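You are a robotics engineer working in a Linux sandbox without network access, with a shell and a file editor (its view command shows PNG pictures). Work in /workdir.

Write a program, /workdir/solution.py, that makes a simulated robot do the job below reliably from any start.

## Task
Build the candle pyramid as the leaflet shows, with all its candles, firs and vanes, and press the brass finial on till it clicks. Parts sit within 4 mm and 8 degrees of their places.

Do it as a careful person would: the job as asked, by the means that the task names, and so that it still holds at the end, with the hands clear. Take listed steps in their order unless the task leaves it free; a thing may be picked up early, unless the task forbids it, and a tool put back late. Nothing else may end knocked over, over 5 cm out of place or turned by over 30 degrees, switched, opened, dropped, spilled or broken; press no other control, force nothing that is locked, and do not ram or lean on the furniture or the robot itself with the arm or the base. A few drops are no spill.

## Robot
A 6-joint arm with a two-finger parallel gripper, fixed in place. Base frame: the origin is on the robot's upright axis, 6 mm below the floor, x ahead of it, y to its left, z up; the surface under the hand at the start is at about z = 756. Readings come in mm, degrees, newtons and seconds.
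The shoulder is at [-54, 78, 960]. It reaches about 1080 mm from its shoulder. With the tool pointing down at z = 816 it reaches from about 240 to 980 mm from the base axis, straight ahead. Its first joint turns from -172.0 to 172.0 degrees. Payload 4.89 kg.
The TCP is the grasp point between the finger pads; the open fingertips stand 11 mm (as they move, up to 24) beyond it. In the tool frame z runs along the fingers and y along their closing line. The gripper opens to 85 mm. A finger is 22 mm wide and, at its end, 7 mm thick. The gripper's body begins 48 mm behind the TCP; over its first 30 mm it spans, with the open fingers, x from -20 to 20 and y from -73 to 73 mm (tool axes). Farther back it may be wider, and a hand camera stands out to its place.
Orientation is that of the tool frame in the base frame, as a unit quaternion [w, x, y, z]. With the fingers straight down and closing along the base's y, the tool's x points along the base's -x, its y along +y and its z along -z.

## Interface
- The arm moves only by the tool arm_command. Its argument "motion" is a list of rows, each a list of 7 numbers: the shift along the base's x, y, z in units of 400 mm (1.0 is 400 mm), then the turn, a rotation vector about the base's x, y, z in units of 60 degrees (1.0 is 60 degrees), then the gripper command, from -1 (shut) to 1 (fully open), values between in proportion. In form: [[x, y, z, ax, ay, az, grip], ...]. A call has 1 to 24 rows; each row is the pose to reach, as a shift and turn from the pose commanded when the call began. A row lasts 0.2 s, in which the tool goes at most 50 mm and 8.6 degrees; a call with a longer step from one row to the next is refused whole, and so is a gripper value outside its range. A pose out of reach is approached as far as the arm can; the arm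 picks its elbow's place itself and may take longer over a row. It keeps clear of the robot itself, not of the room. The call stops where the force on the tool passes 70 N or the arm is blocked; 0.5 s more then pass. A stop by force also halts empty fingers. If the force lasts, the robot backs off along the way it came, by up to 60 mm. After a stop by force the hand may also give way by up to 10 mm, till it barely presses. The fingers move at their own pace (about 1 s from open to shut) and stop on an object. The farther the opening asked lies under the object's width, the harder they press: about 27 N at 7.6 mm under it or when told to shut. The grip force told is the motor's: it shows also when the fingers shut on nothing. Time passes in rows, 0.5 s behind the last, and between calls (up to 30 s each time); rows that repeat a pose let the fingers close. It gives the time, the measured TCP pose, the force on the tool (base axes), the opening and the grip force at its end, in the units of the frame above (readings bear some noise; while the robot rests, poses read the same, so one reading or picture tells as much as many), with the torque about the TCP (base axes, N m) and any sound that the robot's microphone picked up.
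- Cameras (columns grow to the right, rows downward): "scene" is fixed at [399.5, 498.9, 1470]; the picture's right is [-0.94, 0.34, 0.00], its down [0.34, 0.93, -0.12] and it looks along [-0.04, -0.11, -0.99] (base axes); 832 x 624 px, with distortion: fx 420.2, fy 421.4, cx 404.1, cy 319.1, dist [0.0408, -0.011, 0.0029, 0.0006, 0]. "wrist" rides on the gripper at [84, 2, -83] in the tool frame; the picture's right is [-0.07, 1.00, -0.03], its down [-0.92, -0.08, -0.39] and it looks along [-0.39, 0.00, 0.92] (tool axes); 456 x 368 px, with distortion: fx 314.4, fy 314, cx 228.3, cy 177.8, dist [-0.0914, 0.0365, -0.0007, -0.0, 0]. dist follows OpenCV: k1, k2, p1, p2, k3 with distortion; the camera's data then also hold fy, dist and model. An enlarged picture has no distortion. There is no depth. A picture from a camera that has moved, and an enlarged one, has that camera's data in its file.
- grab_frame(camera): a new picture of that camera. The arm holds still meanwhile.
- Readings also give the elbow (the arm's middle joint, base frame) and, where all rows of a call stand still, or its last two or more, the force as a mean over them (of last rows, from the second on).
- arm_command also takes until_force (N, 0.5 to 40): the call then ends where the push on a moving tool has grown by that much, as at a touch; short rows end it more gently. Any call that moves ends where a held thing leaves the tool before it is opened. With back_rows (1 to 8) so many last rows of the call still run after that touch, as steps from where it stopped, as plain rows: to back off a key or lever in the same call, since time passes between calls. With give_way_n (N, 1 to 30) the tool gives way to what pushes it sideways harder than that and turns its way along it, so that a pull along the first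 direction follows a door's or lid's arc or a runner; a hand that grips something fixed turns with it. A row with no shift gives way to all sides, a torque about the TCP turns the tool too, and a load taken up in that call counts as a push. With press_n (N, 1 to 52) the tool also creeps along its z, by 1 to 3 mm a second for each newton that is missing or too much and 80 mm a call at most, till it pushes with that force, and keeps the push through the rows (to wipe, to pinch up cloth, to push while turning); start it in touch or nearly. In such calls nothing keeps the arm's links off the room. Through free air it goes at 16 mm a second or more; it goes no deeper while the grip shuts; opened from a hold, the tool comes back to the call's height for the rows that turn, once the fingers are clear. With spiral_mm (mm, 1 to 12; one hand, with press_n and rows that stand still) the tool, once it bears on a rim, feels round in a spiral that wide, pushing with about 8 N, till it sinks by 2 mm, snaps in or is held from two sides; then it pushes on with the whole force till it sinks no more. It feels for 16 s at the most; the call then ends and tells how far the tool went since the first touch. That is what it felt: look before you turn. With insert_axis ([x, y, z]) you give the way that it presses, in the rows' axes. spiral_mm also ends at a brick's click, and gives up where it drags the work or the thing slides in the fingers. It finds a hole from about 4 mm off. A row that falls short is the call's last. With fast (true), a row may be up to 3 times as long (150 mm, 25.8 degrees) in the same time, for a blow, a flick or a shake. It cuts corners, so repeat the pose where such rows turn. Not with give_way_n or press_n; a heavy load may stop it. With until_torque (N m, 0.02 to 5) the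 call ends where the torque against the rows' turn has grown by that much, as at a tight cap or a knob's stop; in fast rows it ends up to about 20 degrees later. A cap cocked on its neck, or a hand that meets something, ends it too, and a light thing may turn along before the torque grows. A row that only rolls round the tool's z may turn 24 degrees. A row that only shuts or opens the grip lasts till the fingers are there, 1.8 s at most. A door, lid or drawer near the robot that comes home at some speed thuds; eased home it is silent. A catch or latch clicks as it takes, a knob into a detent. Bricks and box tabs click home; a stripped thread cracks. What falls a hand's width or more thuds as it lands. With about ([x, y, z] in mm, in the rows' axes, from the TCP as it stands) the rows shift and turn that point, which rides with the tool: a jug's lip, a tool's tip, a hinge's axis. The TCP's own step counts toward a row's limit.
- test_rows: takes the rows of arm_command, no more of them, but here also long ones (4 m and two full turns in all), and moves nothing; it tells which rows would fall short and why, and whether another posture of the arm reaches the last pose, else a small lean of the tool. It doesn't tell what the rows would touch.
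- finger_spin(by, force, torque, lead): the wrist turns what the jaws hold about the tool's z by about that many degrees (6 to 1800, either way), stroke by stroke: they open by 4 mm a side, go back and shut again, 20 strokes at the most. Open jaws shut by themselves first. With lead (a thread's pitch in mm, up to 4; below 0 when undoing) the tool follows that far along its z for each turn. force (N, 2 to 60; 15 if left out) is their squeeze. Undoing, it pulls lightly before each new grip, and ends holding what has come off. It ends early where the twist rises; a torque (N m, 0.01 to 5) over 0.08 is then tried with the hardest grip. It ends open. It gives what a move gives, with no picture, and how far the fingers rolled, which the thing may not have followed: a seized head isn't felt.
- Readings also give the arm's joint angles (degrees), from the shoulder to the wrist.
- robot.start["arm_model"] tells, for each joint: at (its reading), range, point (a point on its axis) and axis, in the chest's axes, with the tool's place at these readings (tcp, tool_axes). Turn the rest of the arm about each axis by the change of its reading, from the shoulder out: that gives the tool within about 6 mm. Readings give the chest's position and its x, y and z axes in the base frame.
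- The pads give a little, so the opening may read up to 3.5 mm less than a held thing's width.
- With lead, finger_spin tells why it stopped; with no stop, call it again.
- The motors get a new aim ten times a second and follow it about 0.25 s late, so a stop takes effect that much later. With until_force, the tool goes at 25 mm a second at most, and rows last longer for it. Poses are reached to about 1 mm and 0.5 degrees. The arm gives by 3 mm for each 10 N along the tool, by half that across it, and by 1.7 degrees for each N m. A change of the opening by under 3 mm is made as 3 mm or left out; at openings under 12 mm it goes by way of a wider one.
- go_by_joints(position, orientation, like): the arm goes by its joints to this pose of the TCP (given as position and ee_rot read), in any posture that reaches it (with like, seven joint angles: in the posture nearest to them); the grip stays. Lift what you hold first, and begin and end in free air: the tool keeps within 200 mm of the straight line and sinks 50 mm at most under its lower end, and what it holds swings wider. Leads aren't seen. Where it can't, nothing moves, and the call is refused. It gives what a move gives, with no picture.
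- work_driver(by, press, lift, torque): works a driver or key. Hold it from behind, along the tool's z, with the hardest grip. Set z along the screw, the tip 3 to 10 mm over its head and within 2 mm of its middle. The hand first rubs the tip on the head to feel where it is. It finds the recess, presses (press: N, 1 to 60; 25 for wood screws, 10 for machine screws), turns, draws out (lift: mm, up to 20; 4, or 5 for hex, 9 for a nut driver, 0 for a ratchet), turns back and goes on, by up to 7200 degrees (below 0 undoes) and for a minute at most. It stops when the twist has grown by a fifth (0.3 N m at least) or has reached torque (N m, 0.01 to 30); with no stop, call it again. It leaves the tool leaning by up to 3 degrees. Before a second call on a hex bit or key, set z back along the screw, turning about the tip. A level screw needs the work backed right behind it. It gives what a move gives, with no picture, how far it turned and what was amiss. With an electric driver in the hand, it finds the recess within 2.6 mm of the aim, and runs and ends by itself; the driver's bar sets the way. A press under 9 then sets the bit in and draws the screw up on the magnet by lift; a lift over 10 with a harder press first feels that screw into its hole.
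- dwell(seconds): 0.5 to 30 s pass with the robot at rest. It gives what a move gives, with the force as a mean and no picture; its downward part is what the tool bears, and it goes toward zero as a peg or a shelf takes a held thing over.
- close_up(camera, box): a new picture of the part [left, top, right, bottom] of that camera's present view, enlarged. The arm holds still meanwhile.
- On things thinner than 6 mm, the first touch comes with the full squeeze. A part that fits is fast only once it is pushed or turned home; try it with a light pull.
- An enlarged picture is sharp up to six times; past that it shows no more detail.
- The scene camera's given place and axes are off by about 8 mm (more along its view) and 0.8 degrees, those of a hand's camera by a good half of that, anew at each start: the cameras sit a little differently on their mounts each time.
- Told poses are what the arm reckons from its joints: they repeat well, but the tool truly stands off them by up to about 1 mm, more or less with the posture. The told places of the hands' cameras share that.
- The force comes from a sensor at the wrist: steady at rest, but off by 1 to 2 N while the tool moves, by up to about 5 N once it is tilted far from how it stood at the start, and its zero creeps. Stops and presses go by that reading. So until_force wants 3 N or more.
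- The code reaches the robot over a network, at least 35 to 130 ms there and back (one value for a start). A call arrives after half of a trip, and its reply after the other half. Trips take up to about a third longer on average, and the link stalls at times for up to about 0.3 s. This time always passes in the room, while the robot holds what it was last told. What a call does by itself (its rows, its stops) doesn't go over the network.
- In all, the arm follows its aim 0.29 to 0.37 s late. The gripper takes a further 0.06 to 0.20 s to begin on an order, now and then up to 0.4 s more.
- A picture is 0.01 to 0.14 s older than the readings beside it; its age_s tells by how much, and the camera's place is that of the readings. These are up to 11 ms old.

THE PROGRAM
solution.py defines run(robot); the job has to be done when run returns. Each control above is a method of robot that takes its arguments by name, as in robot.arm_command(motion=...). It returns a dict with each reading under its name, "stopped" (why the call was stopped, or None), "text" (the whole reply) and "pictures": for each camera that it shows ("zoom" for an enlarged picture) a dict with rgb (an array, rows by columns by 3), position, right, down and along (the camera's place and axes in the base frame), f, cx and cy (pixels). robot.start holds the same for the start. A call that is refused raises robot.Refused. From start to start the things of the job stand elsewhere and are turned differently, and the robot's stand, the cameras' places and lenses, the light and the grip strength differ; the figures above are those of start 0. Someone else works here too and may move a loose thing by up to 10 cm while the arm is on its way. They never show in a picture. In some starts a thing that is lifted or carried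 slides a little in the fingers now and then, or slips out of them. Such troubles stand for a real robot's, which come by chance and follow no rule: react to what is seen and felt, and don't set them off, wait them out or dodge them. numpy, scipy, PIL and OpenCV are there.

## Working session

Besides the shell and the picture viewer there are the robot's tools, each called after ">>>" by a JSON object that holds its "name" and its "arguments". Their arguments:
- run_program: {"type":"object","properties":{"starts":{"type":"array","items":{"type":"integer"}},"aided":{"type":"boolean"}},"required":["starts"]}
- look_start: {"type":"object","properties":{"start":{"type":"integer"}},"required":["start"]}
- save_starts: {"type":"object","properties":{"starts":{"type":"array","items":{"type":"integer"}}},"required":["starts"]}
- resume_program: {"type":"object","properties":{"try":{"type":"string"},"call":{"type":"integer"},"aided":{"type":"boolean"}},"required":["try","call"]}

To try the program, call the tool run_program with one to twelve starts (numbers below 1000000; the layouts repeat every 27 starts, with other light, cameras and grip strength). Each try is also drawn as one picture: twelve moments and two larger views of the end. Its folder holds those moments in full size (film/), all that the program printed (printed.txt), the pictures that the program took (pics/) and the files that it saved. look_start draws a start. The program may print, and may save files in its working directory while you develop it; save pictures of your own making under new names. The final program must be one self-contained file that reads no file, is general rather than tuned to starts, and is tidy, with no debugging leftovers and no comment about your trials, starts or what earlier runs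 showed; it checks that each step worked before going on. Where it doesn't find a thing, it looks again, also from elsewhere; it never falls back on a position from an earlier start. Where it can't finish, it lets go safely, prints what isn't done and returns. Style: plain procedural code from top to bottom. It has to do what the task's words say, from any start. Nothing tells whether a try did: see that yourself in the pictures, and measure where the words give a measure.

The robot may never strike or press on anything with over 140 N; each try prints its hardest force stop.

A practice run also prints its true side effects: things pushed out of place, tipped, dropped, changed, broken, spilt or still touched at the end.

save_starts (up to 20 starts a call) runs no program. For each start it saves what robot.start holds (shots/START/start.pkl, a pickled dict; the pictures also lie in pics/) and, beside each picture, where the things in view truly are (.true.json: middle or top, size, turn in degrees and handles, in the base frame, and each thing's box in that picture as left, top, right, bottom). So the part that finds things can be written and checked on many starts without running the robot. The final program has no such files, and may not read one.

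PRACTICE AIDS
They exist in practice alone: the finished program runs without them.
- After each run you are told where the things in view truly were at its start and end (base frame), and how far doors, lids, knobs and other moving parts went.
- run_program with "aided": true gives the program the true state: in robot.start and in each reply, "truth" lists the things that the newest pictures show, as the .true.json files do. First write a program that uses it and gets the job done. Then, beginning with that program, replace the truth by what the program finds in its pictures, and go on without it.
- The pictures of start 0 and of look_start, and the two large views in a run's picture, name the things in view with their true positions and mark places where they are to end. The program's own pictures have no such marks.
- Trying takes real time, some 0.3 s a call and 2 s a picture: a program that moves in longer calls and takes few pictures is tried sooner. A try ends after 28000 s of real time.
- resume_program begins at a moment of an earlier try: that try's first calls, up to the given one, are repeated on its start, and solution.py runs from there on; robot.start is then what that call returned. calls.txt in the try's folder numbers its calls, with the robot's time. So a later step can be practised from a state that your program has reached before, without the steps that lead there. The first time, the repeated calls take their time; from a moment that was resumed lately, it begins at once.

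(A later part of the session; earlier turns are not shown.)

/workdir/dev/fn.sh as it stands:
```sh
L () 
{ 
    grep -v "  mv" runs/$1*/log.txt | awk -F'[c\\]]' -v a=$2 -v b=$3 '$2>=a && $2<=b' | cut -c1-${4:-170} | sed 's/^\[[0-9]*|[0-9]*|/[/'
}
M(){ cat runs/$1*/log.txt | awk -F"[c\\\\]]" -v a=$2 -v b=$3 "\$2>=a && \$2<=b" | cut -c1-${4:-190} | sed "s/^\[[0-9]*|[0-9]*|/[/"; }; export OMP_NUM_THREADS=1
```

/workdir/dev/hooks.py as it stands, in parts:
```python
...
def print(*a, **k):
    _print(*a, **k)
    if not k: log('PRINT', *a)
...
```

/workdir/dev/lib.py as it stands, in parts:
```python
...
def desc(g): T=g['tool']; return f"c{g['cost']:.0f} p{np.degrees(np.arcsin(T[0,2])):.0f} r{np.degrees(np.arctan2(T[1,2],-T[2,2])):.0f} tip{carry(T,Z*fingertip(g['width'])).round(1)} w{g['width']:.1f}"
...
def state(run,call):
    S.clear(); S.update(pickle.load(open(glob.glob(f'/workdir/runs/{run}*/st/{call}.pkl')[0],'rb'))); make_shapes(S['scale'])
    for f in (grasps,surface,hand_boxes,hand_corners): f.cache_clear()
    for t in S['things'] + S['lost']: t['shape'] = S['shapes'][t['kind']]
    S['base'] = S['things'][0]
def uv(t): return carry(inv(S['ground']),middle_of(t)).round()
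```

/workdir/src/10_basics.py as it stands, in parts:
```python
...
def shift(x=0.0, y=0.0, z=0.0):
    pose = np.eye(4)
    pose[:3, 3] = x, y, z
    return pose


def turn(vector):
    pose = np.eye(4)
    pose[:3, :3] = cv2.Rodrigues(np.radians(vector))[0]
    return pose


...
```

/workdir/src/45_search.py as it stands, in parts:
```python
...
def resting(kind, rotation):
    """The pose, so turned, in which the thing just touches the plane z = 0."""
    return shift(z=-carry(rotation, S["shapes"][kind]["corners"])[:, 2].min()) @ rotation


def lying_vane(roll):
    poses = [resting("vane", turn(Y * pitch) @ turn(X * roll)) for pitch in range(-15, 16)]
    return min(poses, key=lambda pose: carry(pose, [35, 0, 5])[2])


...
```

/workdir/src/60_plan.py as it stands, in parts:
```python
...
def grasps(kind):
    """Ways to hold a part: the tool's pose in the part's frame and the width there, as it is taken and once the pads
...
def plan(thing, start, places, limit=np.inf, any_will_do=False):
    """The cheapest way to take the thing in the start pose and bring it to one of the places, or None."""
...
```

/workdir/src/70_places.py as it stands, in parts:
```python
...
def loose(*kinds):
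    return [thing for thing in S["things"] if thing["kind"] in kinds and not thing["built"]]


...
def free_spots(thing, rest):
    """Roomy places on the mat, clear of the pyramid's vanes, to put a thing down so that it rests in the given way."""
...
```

```bash
cd /workdir && cat dev/t_plan.py; . dev/fn.sh; L 025_start188119 700 1100 | grep -v "  mv" | cut -c1-200 | head -90
```

```text
exec(open('/workdir/dev/lib.py').read())
def step(kind,only=None):
    if not loose(kind): return 'missing NONE,'
    for t in [only] if only else sorted(loose(kind), key=lambda part: (part.get("tries", 0), abs(part["pose"][2, 2]))):
        p=plan_part(t)
        if p: break
    q=(not p or p['cost']>50 and kind not in ROUND) and plan_push(t)
    if q:
        m=t; m['pushes']=m.get('pushes',0)+1; m['pose']=q['result']; return f"({p and round(p['cost'])})PUSH[{m['kind'][:4]} g{q['gain']:.0f} l{q['length']} /{angle_between(q['start'][:3,2],-Z):.0f}],"
    if not p: return 'NONE,'
    l=angle_between((t['pose']@p['taken'])[:3,2],-Z)
    if 'spot' in p: t['pose']=p['spot']; t['pose']=shift(z=-over_ground(corners_of(t)).min())@t['pose']; t['laid']=True
    else: t.update(pose=seat_pose(kind,p['seat']),seat=p['seat'],built=True)
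    return 'r'*('spot' in p)+f"{p['cost']:.0f}"+(f"/{l:.0f}" if l>7 else '')+','
def one(s):
    D=loads(s); S.update(dice=np.random.default_rng(0),setbacks=0,held=None); msg=f'{s}({s%27})'; t0=time.time()
    for f in (grasps,surface,hand_boxes,hand_corners): f.cache_clear()
    for kind in STEPS:
        if kind=='crossbar':
            msg+=' F:'
            for _ in range(3):
                if not finial_ready() and not msg.endswith('NONE,'): msg+=step('finial')
        msg+=' '+kind[:3]+':'
        for _ in range(STEPS[kind]+3):
            if loose(kind) and not msg.endswith('NONE,'): msg+=step(kind)
        for t in loose(kind): n=free_seats(kind)[0]; t.update(pose=seat_pose(kind,n),seat=n,built=True); msg+='!'
    print(msg+f' t{time.time()-t0:.0f}',flush=True)
if sys.argv[0].endswith('t_plan.py'): pmap(one,[int(a) for a in sys.argv[1:]] or range(108,135))
[c700] insert vane [0. 0.] got [ 0.59  0.51 -0.58]
[c707] #110 fit hub 2 d[ 0.51  0.96 -0.17] r[-2.4  1.5 -0.6] s0.70 m0.70 n108 tilt2.9 z152.2
[c707] #111 fit hub 2 d[-0. -0.  0.] r[-0.  0. -0.] s0.70 m0.70 n108 tilt2.9 z152.2
[c707] #112 fit vane 2 d[-0.24 -0.87 -0.83] r[-2.3  2.2  0.1] s0.68 m0.68 n101 tilt6.1 z168.1
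[c707] seated vane [-0.34  0.12  1.11] tilt 3.2 yaw 59.6
[c707] ===== vane
[c713] #113 fit vane 2 d[-0.05 -0.34 -0.29] r[-0.9  0.2  0.1] s0.81 m0.81 n101 tilt3.6 z16.0
[c713] plan vane [-247.  -24.   15.] cost 11 w 11.2 lean 4 seat 1 tip [6.2 0.  3.6]
[c716] #114 fit vane 1 d[0.   0.3  0.01] r[-0. -0.  0.] s0.77 m0.77 n52 tilt3.6 z16.0
[c722] #115 hold d[-0.09  0.82 -0.22] r[ 0.6 -0.1 -0.7] s0.46 g-0.08 | slid d[-0.09  0.82 -0.22] r[ 0.6 -0.1 -0.7] s0.46 g-0.08 
[c723] PRINT Setback: a vane slipped out of the fingers.
[c725] ===== vane
[c735] #116 search vane [(array([-247., -119.,   15.]), 0.71), (array([-247.,  -71.,   15.]), 0.7), (array([-247.,   71.,   15.]), 0.67), (array([-247.,  119., 
[c741] #117 fit vane 2 d[-0.11 -0.47 -0.08] r[ 0.2 -0.4  0.1] s0.78 m0.78 n106 tilt16.8 z19.3
[c741] plan vane [-254.  -50.   12.] cost 54 w 32.9 lean 15 seat None tip [12.5 -1.   7.6]
[c744] #118 fit vane 1 d[-0.11 -0.1  -0.02] r[ 0.  -0.1  0.2] s0.67 m0.63 n51 tilt16.8 z19.3
[c750] #119 hold d[-0.01 -0.   -0.09] r[0.  0.  0.1] s0.69 g-0.13 | slid d[-0.01 -0.   -0.09] r[0.  0.  0.1] s0.69 g-0.13 
[c753] #120 hold d[-0.12  0.28  0.08] r[-0.3  0.  -0.1] s0.73 g0.05 | slid d[-0.23  0.19  0.22] r[-0.3 -0.2 -0.1] s0.74 g0.06 
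[c761] #121 fit vane 2 d[-1.43 -0.38  3.36] r[-138.3   84.7   12.2] s0.71 m0.56 n100 tilt167.7 z11.9
[c761] ===== vane
[c767] #122 fit vane 2 d[ 0.17  0.17 -0.33] r[ 0.  -0.4 -0.2] s0.70 m0.57 n102 tilt167.9 z11.2
[c767] plan vane [-106.  -75.    9.] cost 28 w 5.7 lean 12 seat None tip [-0.   0.  -2.7]
[c770] #123 fit vane 1 d[-0.02 -0.14  0.01] r[-0.  -0.   0.1] s0.74 m0.46 n51 tilt167.9 z11.2
[c776] #124 hold d[ 0.33  1.13 -0.61] r[ 0.8 -0.1  0.5] s0.73 g0.02 | slid d[ 0.33  1.13 -0.61] r[ 0.8 -0.1  0.5] s0.73 g0.02 
[c778] #125 hold d[ 0.41 -0.34 -0.31] r[0.4 0.1 0.6] s0.72 g-0.01 | slid d[ 0.55 -0.37 -0.52] r[0.4 0.4 0.7] s0.74 g0.01 
[c786] #126 fit vane 2 d[ 9.51 10.03 -6.34] r[-29.4  29.6   1.2] s0.53 m0.42 n105 tilt175.1 z14.6
[c786] ===== vane
[c792] #127 fit vane 2 d[-0.39  0.08 -1.17] r[-9.1  1.4 -1.3] s0.77 m0.71 n99 tilt167.6 z10.6
[c792] plan vane [-97. -80.   8.] cost 28 w 5.7 lean 12 seat None tip [-0.   0.  -2.7]
[c796] #128 fit vane 1 d[0.44 0.86 0.02] r[-0.  -0.  -0.6] s0.72 m0.44 n51 tilt167.6 z10.6
[c802] #129 hold d[ 0.26  1.44 -0.5 ] r[ 0.6 -0.   0.4] s0.73 g-0.02 | slid d[ 0.26  1.44 -0.5 ] r[ 0.6 -0.   0.4] s0.73 g-0.02 
[c804] #130 hold d[ 0.49 -0.72 -0.7 ] r[0.8 0.1 0.8] s0.75 g0.02 | slid d[ 0.72 -0.69 -1.14] r[0.5 1.  0.6] s0.79 g0.05 
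[c812] #131 fit vane 2 d[ 5.32  8.   -6.93] r[-35.7  30.7  -1.3] s0.71 m0.58 n97 tilt169.6 z11.5
[c812] ===== vane
[c818] #132 fit vane 2 d[-0.66 -0.39 -0.48] r[-1.8  0.5  0.5] s0.72 m0.68 n100 tilt167.7 z10.6
[c818] plan vane [-100.  -82.    8.] cost 28 w 5.7 lean 12 seat None tip [-0.   0.  -2.7]
[c822] #133 fit vane 1 d[0.63 0.74 0.02] r[-0.  -0.  -0.6] s0.72 m0.42 n51 tilt167.7 z10.6
[c828] #134 hold d[ 0.29  0.53 -0.25] r[ 0.4 -0.   0.4] s0.73 g-0.02 | slid d[ 0.29  0.53 -0.25] r[ 0.4 -0.   0.4] s0.73 g-0.02 
[c830] #135 hold d[ 1.08 -0.4  -1.23] r[1.6 0.1 1.5] s0.70 g-0.02 | slid d[ 1.05 -0.43 -1.2 ] r[1.  0.4 1.1] s0.73 g0.00 
[c838] #136 fit vane 2 d[ 6.07  8.99 -6.12] r[-28.8  25.1  -0.4] s0.51 m0.41 n99 tilt178.4 z11.5
[c838] ===== vane
[c844] #137 fit vane 2 d[-0.15 -0.2   0.03] r[-1.1 -0.3 -0.1] s0.83 m0.83 n101 tilt3.7 z16.5
[c844] plan vane [-247.   71.   15.] cost 11 w 11.2 lean 4 seat 1 tip [6.2 0.  3.6]
[c847] #138 fit vane 1 d[ 0.21 -0.04 -0.  ] r[-0. -0.  0.] s0.77 m0.77 n53 tilt3.7 z16.6
[c853] #139 hold d[-0.    0.44 -0.01] r[ 0.6 -0.  -0.6] s0.54 g0.00 | slid d[-0.    0.44 -0.01] r[ 0.6 -0.  -0.6] s0.54 g0.00 
[c858] #140 fit hub 2 d[-0.49 -0.43 -0.16] r[-0.6 -0.1  0.2] s0.79 m0.79 n110 tilt3.4 z152.0
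[c860] #141 hold d[-0.03 -0.03 -0.12] r[ 0.4 -0.2  0.2] s0.56 g0.02 | slid d[-0.03 -0.03 -0.12] r[ 0.4 -0.2  0.2] s0.56 g0.02 
[c874] insert vane [0. 0.] got [ 0.03 -0.59 -1.24]
[c881] #142 fit hub 2 d[-0.15 -1.36 -0.25] r[ 2.8 -1.8 -0.9] s0.75 m0.75 n109 tilt0.2 z151.7
[c881] #143 fit hub 2 d[0. 0. 0.] r[ 0.  0. -0.] s0.77 m0.77 n109 tilt0.2 z151.7
[c881] #144 fit vane 2 d[ 0.45 -0.01  1.98] r[-0.1  0.4  0. ] s0.76 m0.76 n101 tilt3.1 z168.7
[c881] seated vane [-0.18 -0.19  0.92] tilt 3.2 yaw -121.3
[c881] ===== vane
[c888] #145 fit vane 2 d[-0.08 -0.11  0.1 ] r[-0.9 -0.3  0.1] s0.81 m0.81 n101 tilt3.6 z16.6
[c888] plan vane [-247.  -71.   15.] cost 26 w 11.2 lean 4 seat 3 tip [6.2 0.  2.3]
[c891] #146 fit vane 1 d[ 0.36  0.06 -0.01] r[-0.  -0.1  0. ] s0.77 m0.77 n53 tilt3.7 z16.6
[c897] #147 hold d[ 0.   -0.14  0.01] r[-0.4  0.1 -0.2] s0.53 g-0.10 | slid d[ 0.   -0.14  0.01] r[-0.4  0.1 -0.2] s0.53 g-0.10 
[c902] #148 fit hub 2 d[ 0.28 -0.1   0.13] r[-0.1 -0.1  0. ] s0.81 m0.81 n109 tilt0.3 z151.9
[c904] #149 hold d[0.28 1.06 0.48] r[ 0.4  0.3 -1.6] s0.44 g-0.07 | slid d[-0.22  0.52  2.01] r[ 1.9  0.5 -0.5] s0.59 g0.15 
[c916] insert vane [0. 0.] got [-0.47  0.25  0.66]
[c923] #150 fit hub 2 d[ 0.13 -0.14  0.13] r[ 2.4  1.2 -0.6] s0.73 m0.73 n107 tilt2.4 z152.0
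[c923] #151 fit hub 2 d[-0.  0.  0.] r[ 0.  0. -0.] s0.73 m0.73 n107 tilt2.4 z152.0
[c923] #152 fit vane 2 d[-0.08 -0.28 -2.37] r[3.2 0.5 0.3] s0.75 m0.75 n101 tilt5.8 z168.0
[c923] seated vane [-0.19 -0.28  0.91] tilt 3.4 yaw -61.7
[c923] ===== vane
[c930] #153 fit vane 2 d[-0.06 -0.25  0.29] r[-1.2 -0.5  0. ] s0.81 m0.81 n101 tilt3.6 z16.4
[c930] plan vane [-247. -119.   15.] cost 24 w 11.2 lean 14 seat 2 tip [6.2 0.  4.8]
[c933] #154 fit vane 1 d[-0.08  0.13  0.  ] r[ 0.  -0.   0.1] s0.77 m0.77 n49 tilt3.7 z16.4
[c939] #155 hold d[-0.08  0.27 -0.26] r[ 0.7 -0.3 -0.2] s0.55 g0.03 | slid d[-0.08  0.27 -0.26] r[ 0.7 -0.3 -0.2] s0.55 g0.03 
[c943] #156 fit hub 2 d[-0.05  0.42 -0.15] r[0.1 0.5 0. ] s0.69 m0.69 n109 tilt2.8 z151.8
[c945] #157 hold d[-0.01 -0.   -0.1 ] r[-0.3 -0.2 -0.4] s0.62 g0.07 | slid d[-0.3  -0.01  0.01] r[-0.4 -0.9 -0.3] s0.67 g0.09 
[c958] insert vane [0. 0.] got [ 0.38 -0.2  -0.87]
[c965] #158 fit hub 2 d[-0.74  0.7   0.37] r[-3.2 -1.3 -0.6] s0.66 m0.66 n107 tilt0.8 z152.2
[c965] #159 fit hub 2 d[ 0.01  0.03 -0.01] r[ 0.  -0.1 -0. ] s0.69 m0.69 n107 tilt0.8 z152.2
[c965] #160 fit vane 2 d[ 0.2  -0.53  1.93] r[-0.1 -0.   0.1] s0.68 m0.68 n101 tilt3.7 z169.4
[c965] seated vane [-0.31 -0.17  1.44] tilt 3.0 yaw 117.7
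[c965] ===== vane
[c971] #161 fit vane 2 d[-0.04  0.12 -0.24] r[-0.3 -0.4 -0.1] s0.81 m0.81 n101 tilt3.6 z16.1
[c971] plan vane [-247.  119.   15.] cost 27 w 11.2 lean 4 seat 5 tip [6.2 0.  2.3]
[c974] #162 fit vane 1 d[-0.25 -0.11  0.01] r[-0. -0. -0.] s0.78 m0.78 n53 tilt3.6 z16.1
[c980] #163 hold d[0.12 0.36 0.19] r[-0.   0.1 -0.3] s0.50 g-0.10 | slid d[0.12 0.36 0.19] r[-0.   0.1 -0.3] s0.50 g-0.10 
[c985] #164 fit hub 2 d[ 0.26 -1.22 -0.33] r[ 1.  -0.2  0. ] s0.71 m0.71 n106 tilt0.3 z151.9
[c987] #165 hold d[ 0.07 -0.03  0.06] r[ 0.2 -0.  -0. ] s0.62 g0.11 | slid d[ 0.07 -0.03  0.06] r[ 0.2 -0.  -0. ] s0.62 g0.11 
[c1000] insert vane [0. 0.] got [ 0.31 -0.    0.02]
[c1007] #166 fit hub 2 d[0.76 0.09 0.21] r[-0.1  2.7 -0.6] s0.67 m0.67 n105 tilt2.5 z152.1
[c1007] #167 fit hub 2 d[-0.   -0.    0.01] r[ 0.  0. -0.] s0.70 m0.70 n104 tilt2.5 z152.1
[c1007] #168 fit vane 2 d[-0.47 -0.23 -1.16] r[ 0.9  2.8 -0.1] s0.78 m0.72 n101 tilt5.9 z168.4
[c1007] seated vane [-0.29 -0.27  1.21] tilt 3.4 yaw -3.0
[c1007] ===== vane
[c1013] #169 fit vane 2 d[ 0.04  0.61 -0.2 ] r[-8.8  5.9  0.6] s0.74 m0.59 n102 tilt168.2 z11.8
```

```bash
cd /workdir && cat > /tmp/a.py <<'EOF'
exec(open('/workdir/dev/lib.py').read())
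state('025_start188119',786)
t=min(loose('vane'),key=lambda t:t['pose'][2,2]); print(uv(t), t['pose'])
print([desc(g['taken']) for g in grasps('vane') if g['taken']['width']<7][::6])
print(sum(g['held']['width']>g['taken']['width']+1 for g in grasps('vane')), len(grasps('vane')))
for roll in (-140,-130,-120,-110,-100,-90,-80, 80,60,40):
  for name,rest in (('lying',lying_vane(roll)),('level',resting('vane',turn(X*roll)))):
    out=[]
    sp=free_spots(t,rest)
    for rise in (0,4,9):
        p=plan(t,t['pose'],[shift(z=rise)@s for s in sp])
        out.append(p and (round(p['cost']),round(p['widths'][1],1)))
    print(roll,name,len(sp),out, round(float(np.degrees(np.arcsin(rest[2,0])))), rest[2,3].round(1))
EOF
time python3 /tmp/a.py
```

```text
[-96. -80.   9.] [[  0.86  -0.5   -0.08 370.69]
 [ -0.51  -0.86  -0.03 506.17]
 [ -0.05   0.07  -1.   769.06]
 [  0.     0.     0.     1.  ]]Traceback (most recent call last):
  File "/tmp/a.py", line 4, in <module>
    print([desc(g['taken']) for g in grasps('vane') if g['taken']['width']<7][::6])
           ~~~~^^^^^^^^^^^^
  File "<string>", line 43, in desc
KeyError: 'cost'

real	0m2.321s
user	0m2.428s
sys	0m0.075s
```

```bash
cd /workdir && sed -i "s/desc(g\['taken'\])/desc(dict(g['taken'],cost=g['cost']))/" /tmp/a.py && time python3 /tmp/a.py; cat src/35_clear.py
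```

```text
[-96. -80.   9.] [[  0.86  -0.5   -0.08 370.69]
 [ -0.51  -0.86  -0.03 506.17]
 [ -0.05   0.07  -1.   769.06]
 [  0.     0.     0.     1.  ]]
['c41 p-0 r-135 tip[ 0.   2.1 -8.8] w5.7', 'c43 p-0 r-135 tip[  0.   -2.1 -13. ] w5.7', 'c13 p-0 r-135 tip[  0.   -5.1 -10. ] w5.7', 'c22 p-0 r-135 tip[-0.   5.3 -3.5] w5.7', 'c20 p-0 r135 tip[  0.    3.2 -12. ] w5.7', 'c11 p-0 r135 tip[ 0.   6.  -9.1] w5.7', 'c16 p-0 r-125 tip[  0.   -3.4 -11.6] w5.7', 'c22 p-0 r-125 tip[-0.   4.7 -2.6] w5.7', 'c12 p-0 r125 tip[  0.    4.4 -10.9] w5.7', 'c15 p0 r110 tip[  0.    2.1 -12.3] w5.7', 'c10 p0 r110 tip[  0.    5.8 -10.9] w5.7', 'c12 p-0 r120 tip[  0.    4.  -11.2] w5.7', 'c20 p-0 r130 tip[  0.    2.7 -12.2] w5.7', 'c11 p-0 r130 tip[ 0.   5.8 -9.6] w5.7', 'c20 p-0 r140 tip[  0.    3.6 -11.7] w5.7', 'c11 p-0 r140 tip[ 0.   6.2 -8.6] w5.7', 'c38 p-0 r150 tip[  0.    3.7 -12.3] w5.7', 'c12 p-0 r150 tip[ 0.   5.8 -8.6] w5.7', 'c18 p-0 r160 tip[-0.  -0.5 -8.1] w5.7', 'c20 p-0 r160 tip[  0.    5.1 -10.1] w5.7', 'c11 p-0 r160 tip[ 0.   6.5 -6.4] w5.7', 'c15 p-0 r170 tip[-0.   0.  -6.7] w5.7', 'c22 p-0 r170 tip[-0.  -6.2 -7.1] w5.7', 'c14 p-0 r170 tip[ 0.   6.1 -6.5] w5.7', 'c23 p-0 r180 tip[-0.  -0.  -8.2] w5.7', 'c11 p-0 r180 tip[-0.   0.  -4.2] w5.7', 'c18 p-0 r180 tip[-0.  -6.  -6.7] w5.7', 'c18 p-0 r180 tip[ 0.   6.  -6.7] w5.7', 'c12 p-0 r180 tip[-0.   6.  -2.7] w5.7', 'c15 p-0 r-170 tip[-0.   0.  -6.7] w5.7', 'c9 p-0 r-170 tip[-0.  -0.7 -2.7] w5.7', 'c14 p-0 r-170 tip[-0.  -6.1 -6.5] w5.7', 'c22 p-0 r-170 tip[ 0.   6.2 -7.1] w5.7', 'c12 p-0 r-170 tip[-0.   5.5 -3.1] w5.7', 'c14 p-0 r-160 tip[-0.   0.  -6.7] w5.7', 'c9 p-0 r-160 tip[-0.  -1.4 -2.9] w5.7', 'c14 p-0 r-160 tip[-0.  -6.  -7.6] w5.7', 'c21 p-0 r-160 tip[ 0.   6.2 -6. ] w5.7', 'c12 p-0 r-160 tip[-0.   4.8 -2.3] w5.7',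 'c18 p-0 r-150 tip[-0.   0.8 -8. ] w5.7', 'c10 p-0 r-150 tip[-0.  -1.2 -4.5] w5.7', 'c15 p-0 r-150 tip[ 0.  -5.2 -9.7] w5.7', 'c10 p-0 r-150 tip[-0.  -7.2 -6.2] w5.7', 'c15 p-0 r-150 tip[-0.   5.2 -3.7] w5.7', 'c37 p-0 r-140 tip[ 0.   1.9 -9. ] w5.7', 'c11 p-0 r-140 tip[-0.  -0.8 -5.7] w5.7', 'c15 p-0 r-140 tip[  0.   -4.6 -10.5] w5.7', 'c39 p-0 r-140 tip[-0.   6.5 -5.1] w5.7', 'c13 p-0 r-140 tip[-0.   3.8 -1.9] w5.7', 'c43 p-0 r-130 tip[  0.   -1.6 -13.2] w5.7', 'c13 p-0 r-130 tip[  0.   -4.8 -10.5] w5.7', 'c22 p-0 r-130 tip[-0.  5. -3.] w5.7', 'c14 p-0 r-120 tip[  0.   -4.  -11.2] w5.7', 'c17 p-0 r-110 tip[  0.   -2.1 -12.3] w5.7', 'c12 p-0 r-110 tip[  0.   -5.8 -10.9] w5.7', 'c16 p-0 r-100 tip[  0.   -2.2 -12.4] w5.7', 'c12 p-0 r-100 tip[  0.   -6.5 -11.6] w5.7', 'c17 p-0 r-90 tip[  0.   -1.2 -12.7] w5.7', 'c13 p-0 r-90 tip[  0.   -5.5 -12.7] w5.7', 'c18 p-0 r-80 tip[  0.    1.  -12.6] w5.7', 'c13 p-0 r-80 tip[  0.   -2.9 -13.3] w5.7', 'c67 p11 r-134 tip[-0.   1.1 -7.7] w6.7', 'c67 p11 r134 tip[-0.  -1.1 -7.7] w6.7', 'c69 p9 r-124 tip[-0.1  1.2 -7.5] w6.9', 'c69 p9 r124 tip[-0.1 -1.2 -7.5] w6.9', 'c60 p10 r129 tip[-0.  -1.1 -7.6] w6.7', 'c54 p11 r139 tip[ 0.  -1.  -7.8] w6.6', 'c52 p13 r149 tip[ 0.  -0.7 -8. ] w6.4', 'c49 p13 r149 tip[ 0.9 -5.2 -3.8] w6.9', 'c46 p14 r159 tip[ 0.1 -0.5 -8.1] w6.3', 'c45 p14 r159 tip[ 0.8 -5.6 -4.7] w6.7', 'c60 p15 r170 tip[ 0.1 -0.3 -8.2] w6.3', 'c61 p15 r170 tip[ 0.3 -6.2 -7.2] w6.3', 'c61 p15 r170 tip[-0.2  5.6 -9.2] w6.3', 'c42 p15 r180 tip[ 0.4 -0.  -6.8] w6.4', 'c41 p15 r180 tip[ 0.5 -6.  -5.6] w6.7', 'c60 p15 r-170 tip[ 0.1  0.3 -8.2] w6.3', 'c62 p15 r-170 tip[-0.2 -5.6 -9.2] w6.3', 'c62 p15 r-170 tip[ 0.3  6.2 -7.2] w6.3', 'c48 p14 r-159 tip[ 0.1  0.5 -8.1] w6.3', 'c46 p14 r-159 tip[-0.3 -5.6 -8.7] w6.7', 'c51 p13 r-149 tip[ 0.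   0.8 -8. ] w6.4', 'c50 p13 r-149 tip[-0.6 -5.2 -9.6] w6.9', 'c55 p11 r-139 tip[ 0.   1.  -7.8] w6.6', 'c59 p10 r-129 tip[-0.   1.1 -7.6] w6.7']
996 3754
-140 lying 24 [(26, np.float64(5.7)), (26, np.float64(5.7)), (26, np.float64(11.2))] 7 11.8
-140 level 24 [(25, np.float64(11.2)), (25, np.float64(11.2)), (25, np.float64(11.2))] 0 21.6
-130 lying 24 [(30, np.float64(5.7)), (30, np.float64(5.7)), (30, np.float64(5.7))] 8 10.9
-130 level 24 [(28, np.float64(11.2)), (28, np.float64(11.2)), (28, np.float64(11.2))] 0 21.8
-120 lying 24 [(45, np.float64(5.7)), (37, np.float64(5.7)), (34, np.float64(5.7))] 8 10.3
-120 level 24 [(34, np.float64(5.7)), (34, np.float64(5.7)), (34, np.float64(5.7))] 0 21.4
-110 lying 24 [(83, np.float64(11.1)), (79, np.float64(7.2)), (67, np.float64(7.0))] 8 9.5
-110 level 24 [(41, np.float64(5.7)), (39, np.float64(5.7)), (39, np.float64(5.7))] 0 20.6
-100 lying 24 [None, (128, np.float64(7.3)), (97, np.float64(12.4))] 8 8.1
-100 level 24 [(86, np.float64(7.2)), (78, np.float64(9.2)), (78, np.float64(9.2))] 0 19.2
-90 lying 24 [None, None, None] 8 6.2
-90 level 24 [None, (109, np.float64(10.9)), (97, np.float64(12.4))] 0 17.3
-80 lying 24 [None, None, None] 6 6.5
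-80 level 24 [None, None, None] 0 14.8
80 lying 24 [(57, np.float64(5.7)), (50, np.float64(5.7)), (48, np.float64(5.7))] 8 6.5
80 level 24 [(42, np.float64(5.7)), (42, np.float64(5.7)), (41, np.float64(5.7))] 0 17.6
60 lying 24 [None, None, None] 7 7.7
60 level 24 [None, None, None] 0 16.7
40 lying 24 [None, None, None] 3 10.2
40 level 24 [None, None, None] 0 14.3
# ---------------------------------------------------------------- keeping clear

@functools.cache
def hand_boxes(width):
    """Boxes round the +y half of the hand: finger, palm, body, plug, the camera and its strut."""
    x, _, z = S["mount"][:3, 3]
    body = [[(-a, 0, -160), (a, b, -89)] for a, b in ((38, 19), (31, 31), (19, 38))]
    return np.vstack([finger_boxes(width), body, [[(-20, 0, -95), (20, 32, -48)], [(-59, 0, -127), (0, 18, -81)],
                                                  [(x - 17, 0, z - 36), (x + 28, 20, z + 7)],
                                                  [(0, 0, z - 55), (x + 10, 14, z - 8)]]])


@functools.cache
def hand_corners(width):
    corners = np.array([corner for box in hand_boxes(width) for corner in itertools.product(*box.T)])
    return np.vstack([corners, corners * [1, -1, 1]])


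def beyond_mat(points):
    """How far outside the mat's edge the points lie; over the mat this is negative."""
    return (abs(carry(inv(S["ground"]), points)[..., :2]) - np.array(MAT) * S["scale"]).max(-1)


def over_ground(points):
    return points[..., 2] - S["ground"][2, 3] + MAT_THICKNESS * S["scale"] * (beyond_mat(points) > 2)


def obstacles(*left_out):
    """Points on all known things and on the mat's edge."""
    rim = ring(oblong(-1, 1, -1, 1) * MAT * S["scale"], 0)
    return np.vstack([carry(S["ground"], spread(rim, np.roll(rim, -1, 0), 3)[0])]
                     + [carry(thing["pose"], thing["shape"]["skin"]) for thing in others(*left_out)])


def gap(tool, width, points, enough=12.0):
    """The least distance from the hand to the points, up to what is enough."""
    boxes, local = hand_boxes(round(width)), carry(inv(tool), points)
    local[:, 1] = abs(local[:, 1])
    near = local[((local > boxes[:, 0].min(0) - enough) & (local < boxes[:, 1].max(0) + enough)).all(1)]
    near = near[(near[:, 2] < enough - 70) | (abs(near[:, 0]) < 20 + enough), None]
    return norm(near - np.clip(near, boxes[:, 0], boxes[:, 1])).min(initial=enough)


def arm_gap(tool, points):
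    """The least distance from the wrist and the forearm to the points."""
    (joints,), _, (side,), (link,) = posture(tool)
    wrist = carry(tool, -Z * S["hand"])
    elbow = S["shoulder"] + carry(turn(Z * joints[0]) @ turn(Y * joints[1]), Z * S["upper"])
    chain = np.array([carry(tool, -Z * 180), wrist, wrist + S["wrist"] * link, wrist + S["wrist"] * link - 127 * side, elbow])
    offsets, ways = points[points[:, 2] > chain[:, 2].min() - 90, None] - chain[:-1], np.diff(chain, axis=0)
    shares = np.clip((offsets * ways).sum(-1) / norm(ways) ** 2, 0, 1)
    return norm(offsets - shares[..., None] * ways).min(initial=90) - 55


def way_out(tool):
    """The steepest way up on which what is between the open fingers does not meet them."""
    return unit(Z - tool[2, 1] * tool[:3, 1])


def climb(pose, height, way=Z):
    """Poses from this one upward; they draw in where the arm would not reach."""
    spare = min(8.0, posture(pose)[1][0])
    return [drawn_in(shift(*way * rise) @ pose, spare) for rise in np.linspace(0, height, 1 + int(np.ceil(height / 28)))]


def load():
    """Points on what is held, in the tool's frame."""
    return carry(S["held"]["in hand"], S["held"]["shape"]["skin"][::7]) if S["held"] else np.zeros((1, 3))


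def is_clear(tool, tree, room=12.0):
    """Whether the hand, the arm and what is held keep that far from the ground and from the tree's points."""
    return (over_ground(carry(tool, np.vstack([hand_corners(round(S["width"])), load()]))).min() >= room
            and gap(tool, S["width"], tree.data, room) >= room and arm_gap(tool, tree.data) >= room
            and tree.query(carry(tool, load()), distance_upper_bound=room)[0].min() >= room)


def route(goal):
    """A path up, over and down to the goal that keeps the hand, the arm and what is held off all known things."""
    if not S["things"]:
        return sweep(S["aim"], goal)
    hull, tree = np.vstack([hand_corners(round(S["width"])), load()]), cKDTree(obstacles(S["held"]))
    floor = max([S["ground"][2, 3] + 20] + [corners_of(thing)[:, 2].max() for thing in loose(*STEPS) if not S["held"]])
    for height in floor + np.arange(10, 300, 15):
        up, down = (climb(end, max(0, height - carry(end, hull)[:, 2].min())) for end in (S["aim"], goal))
        over = sweep(up[-1], down[-1])
        if all(is_clear(pose, tree) for a, b in zip(up[-1:] + over, over) for pose in line(a, b, 20)):
            return up[1:] + up[1:][-1:] + over + down[1:][-1:] + down[-2::-1]
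    return None


def travel(goal):
    """Goes to the pose by a clear route and tells whether it got there."""
    path = route(goal) if reachable(goal)[0] else None
    return bool(path) and not move(path)["stopped"]


def travel_to_first(goals, room):
    """Goes to the first of the poses that is in reach and has that much room round it. Tells whether it did."""
    tree = cKDTree(obstacles(S["held"]))
    for goal in goals:
        if reachable(goal)[0] and is_clear(goal, tree, room):
            return travel(goal)
    return False


real	0m38.137s
user	0m37.001s
sys	0m0.949s
```

```bash
cd /workdir && ls runs | sed 's/_.*//' | sort | uniq -c | tr '\n' ' '; grep -h "fit vane 2" runs/*/log.txt | awk '{for(i=1;i<=NF;i++) if($i ~ /^tilt/){t=substr($i,5)+0; if(t>12) n++; m++}} END{print n,m}'; grep "fit vane 2" runs/*/log.txt | awk '{for(i=1;i<=NF;i++) if($i ~ /^tilt/){t=substr($i,5)+0; if(t>12) print $1,$2,$(i-3),$i,$(i+1)}}' | sed 's/runs.//; s/.log.txt:[^ ]*//' | column -c 200
```

```text
      1 002       1 004       1 005       1 006       1 007       3 009      12 010      12 011       2 012       1 013       1 014       8 015       4 016       8 017       1 018      11 019      12 020       1 021       6 022      12 023       4 024      12 025 513 1211bash: column: command not found
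```

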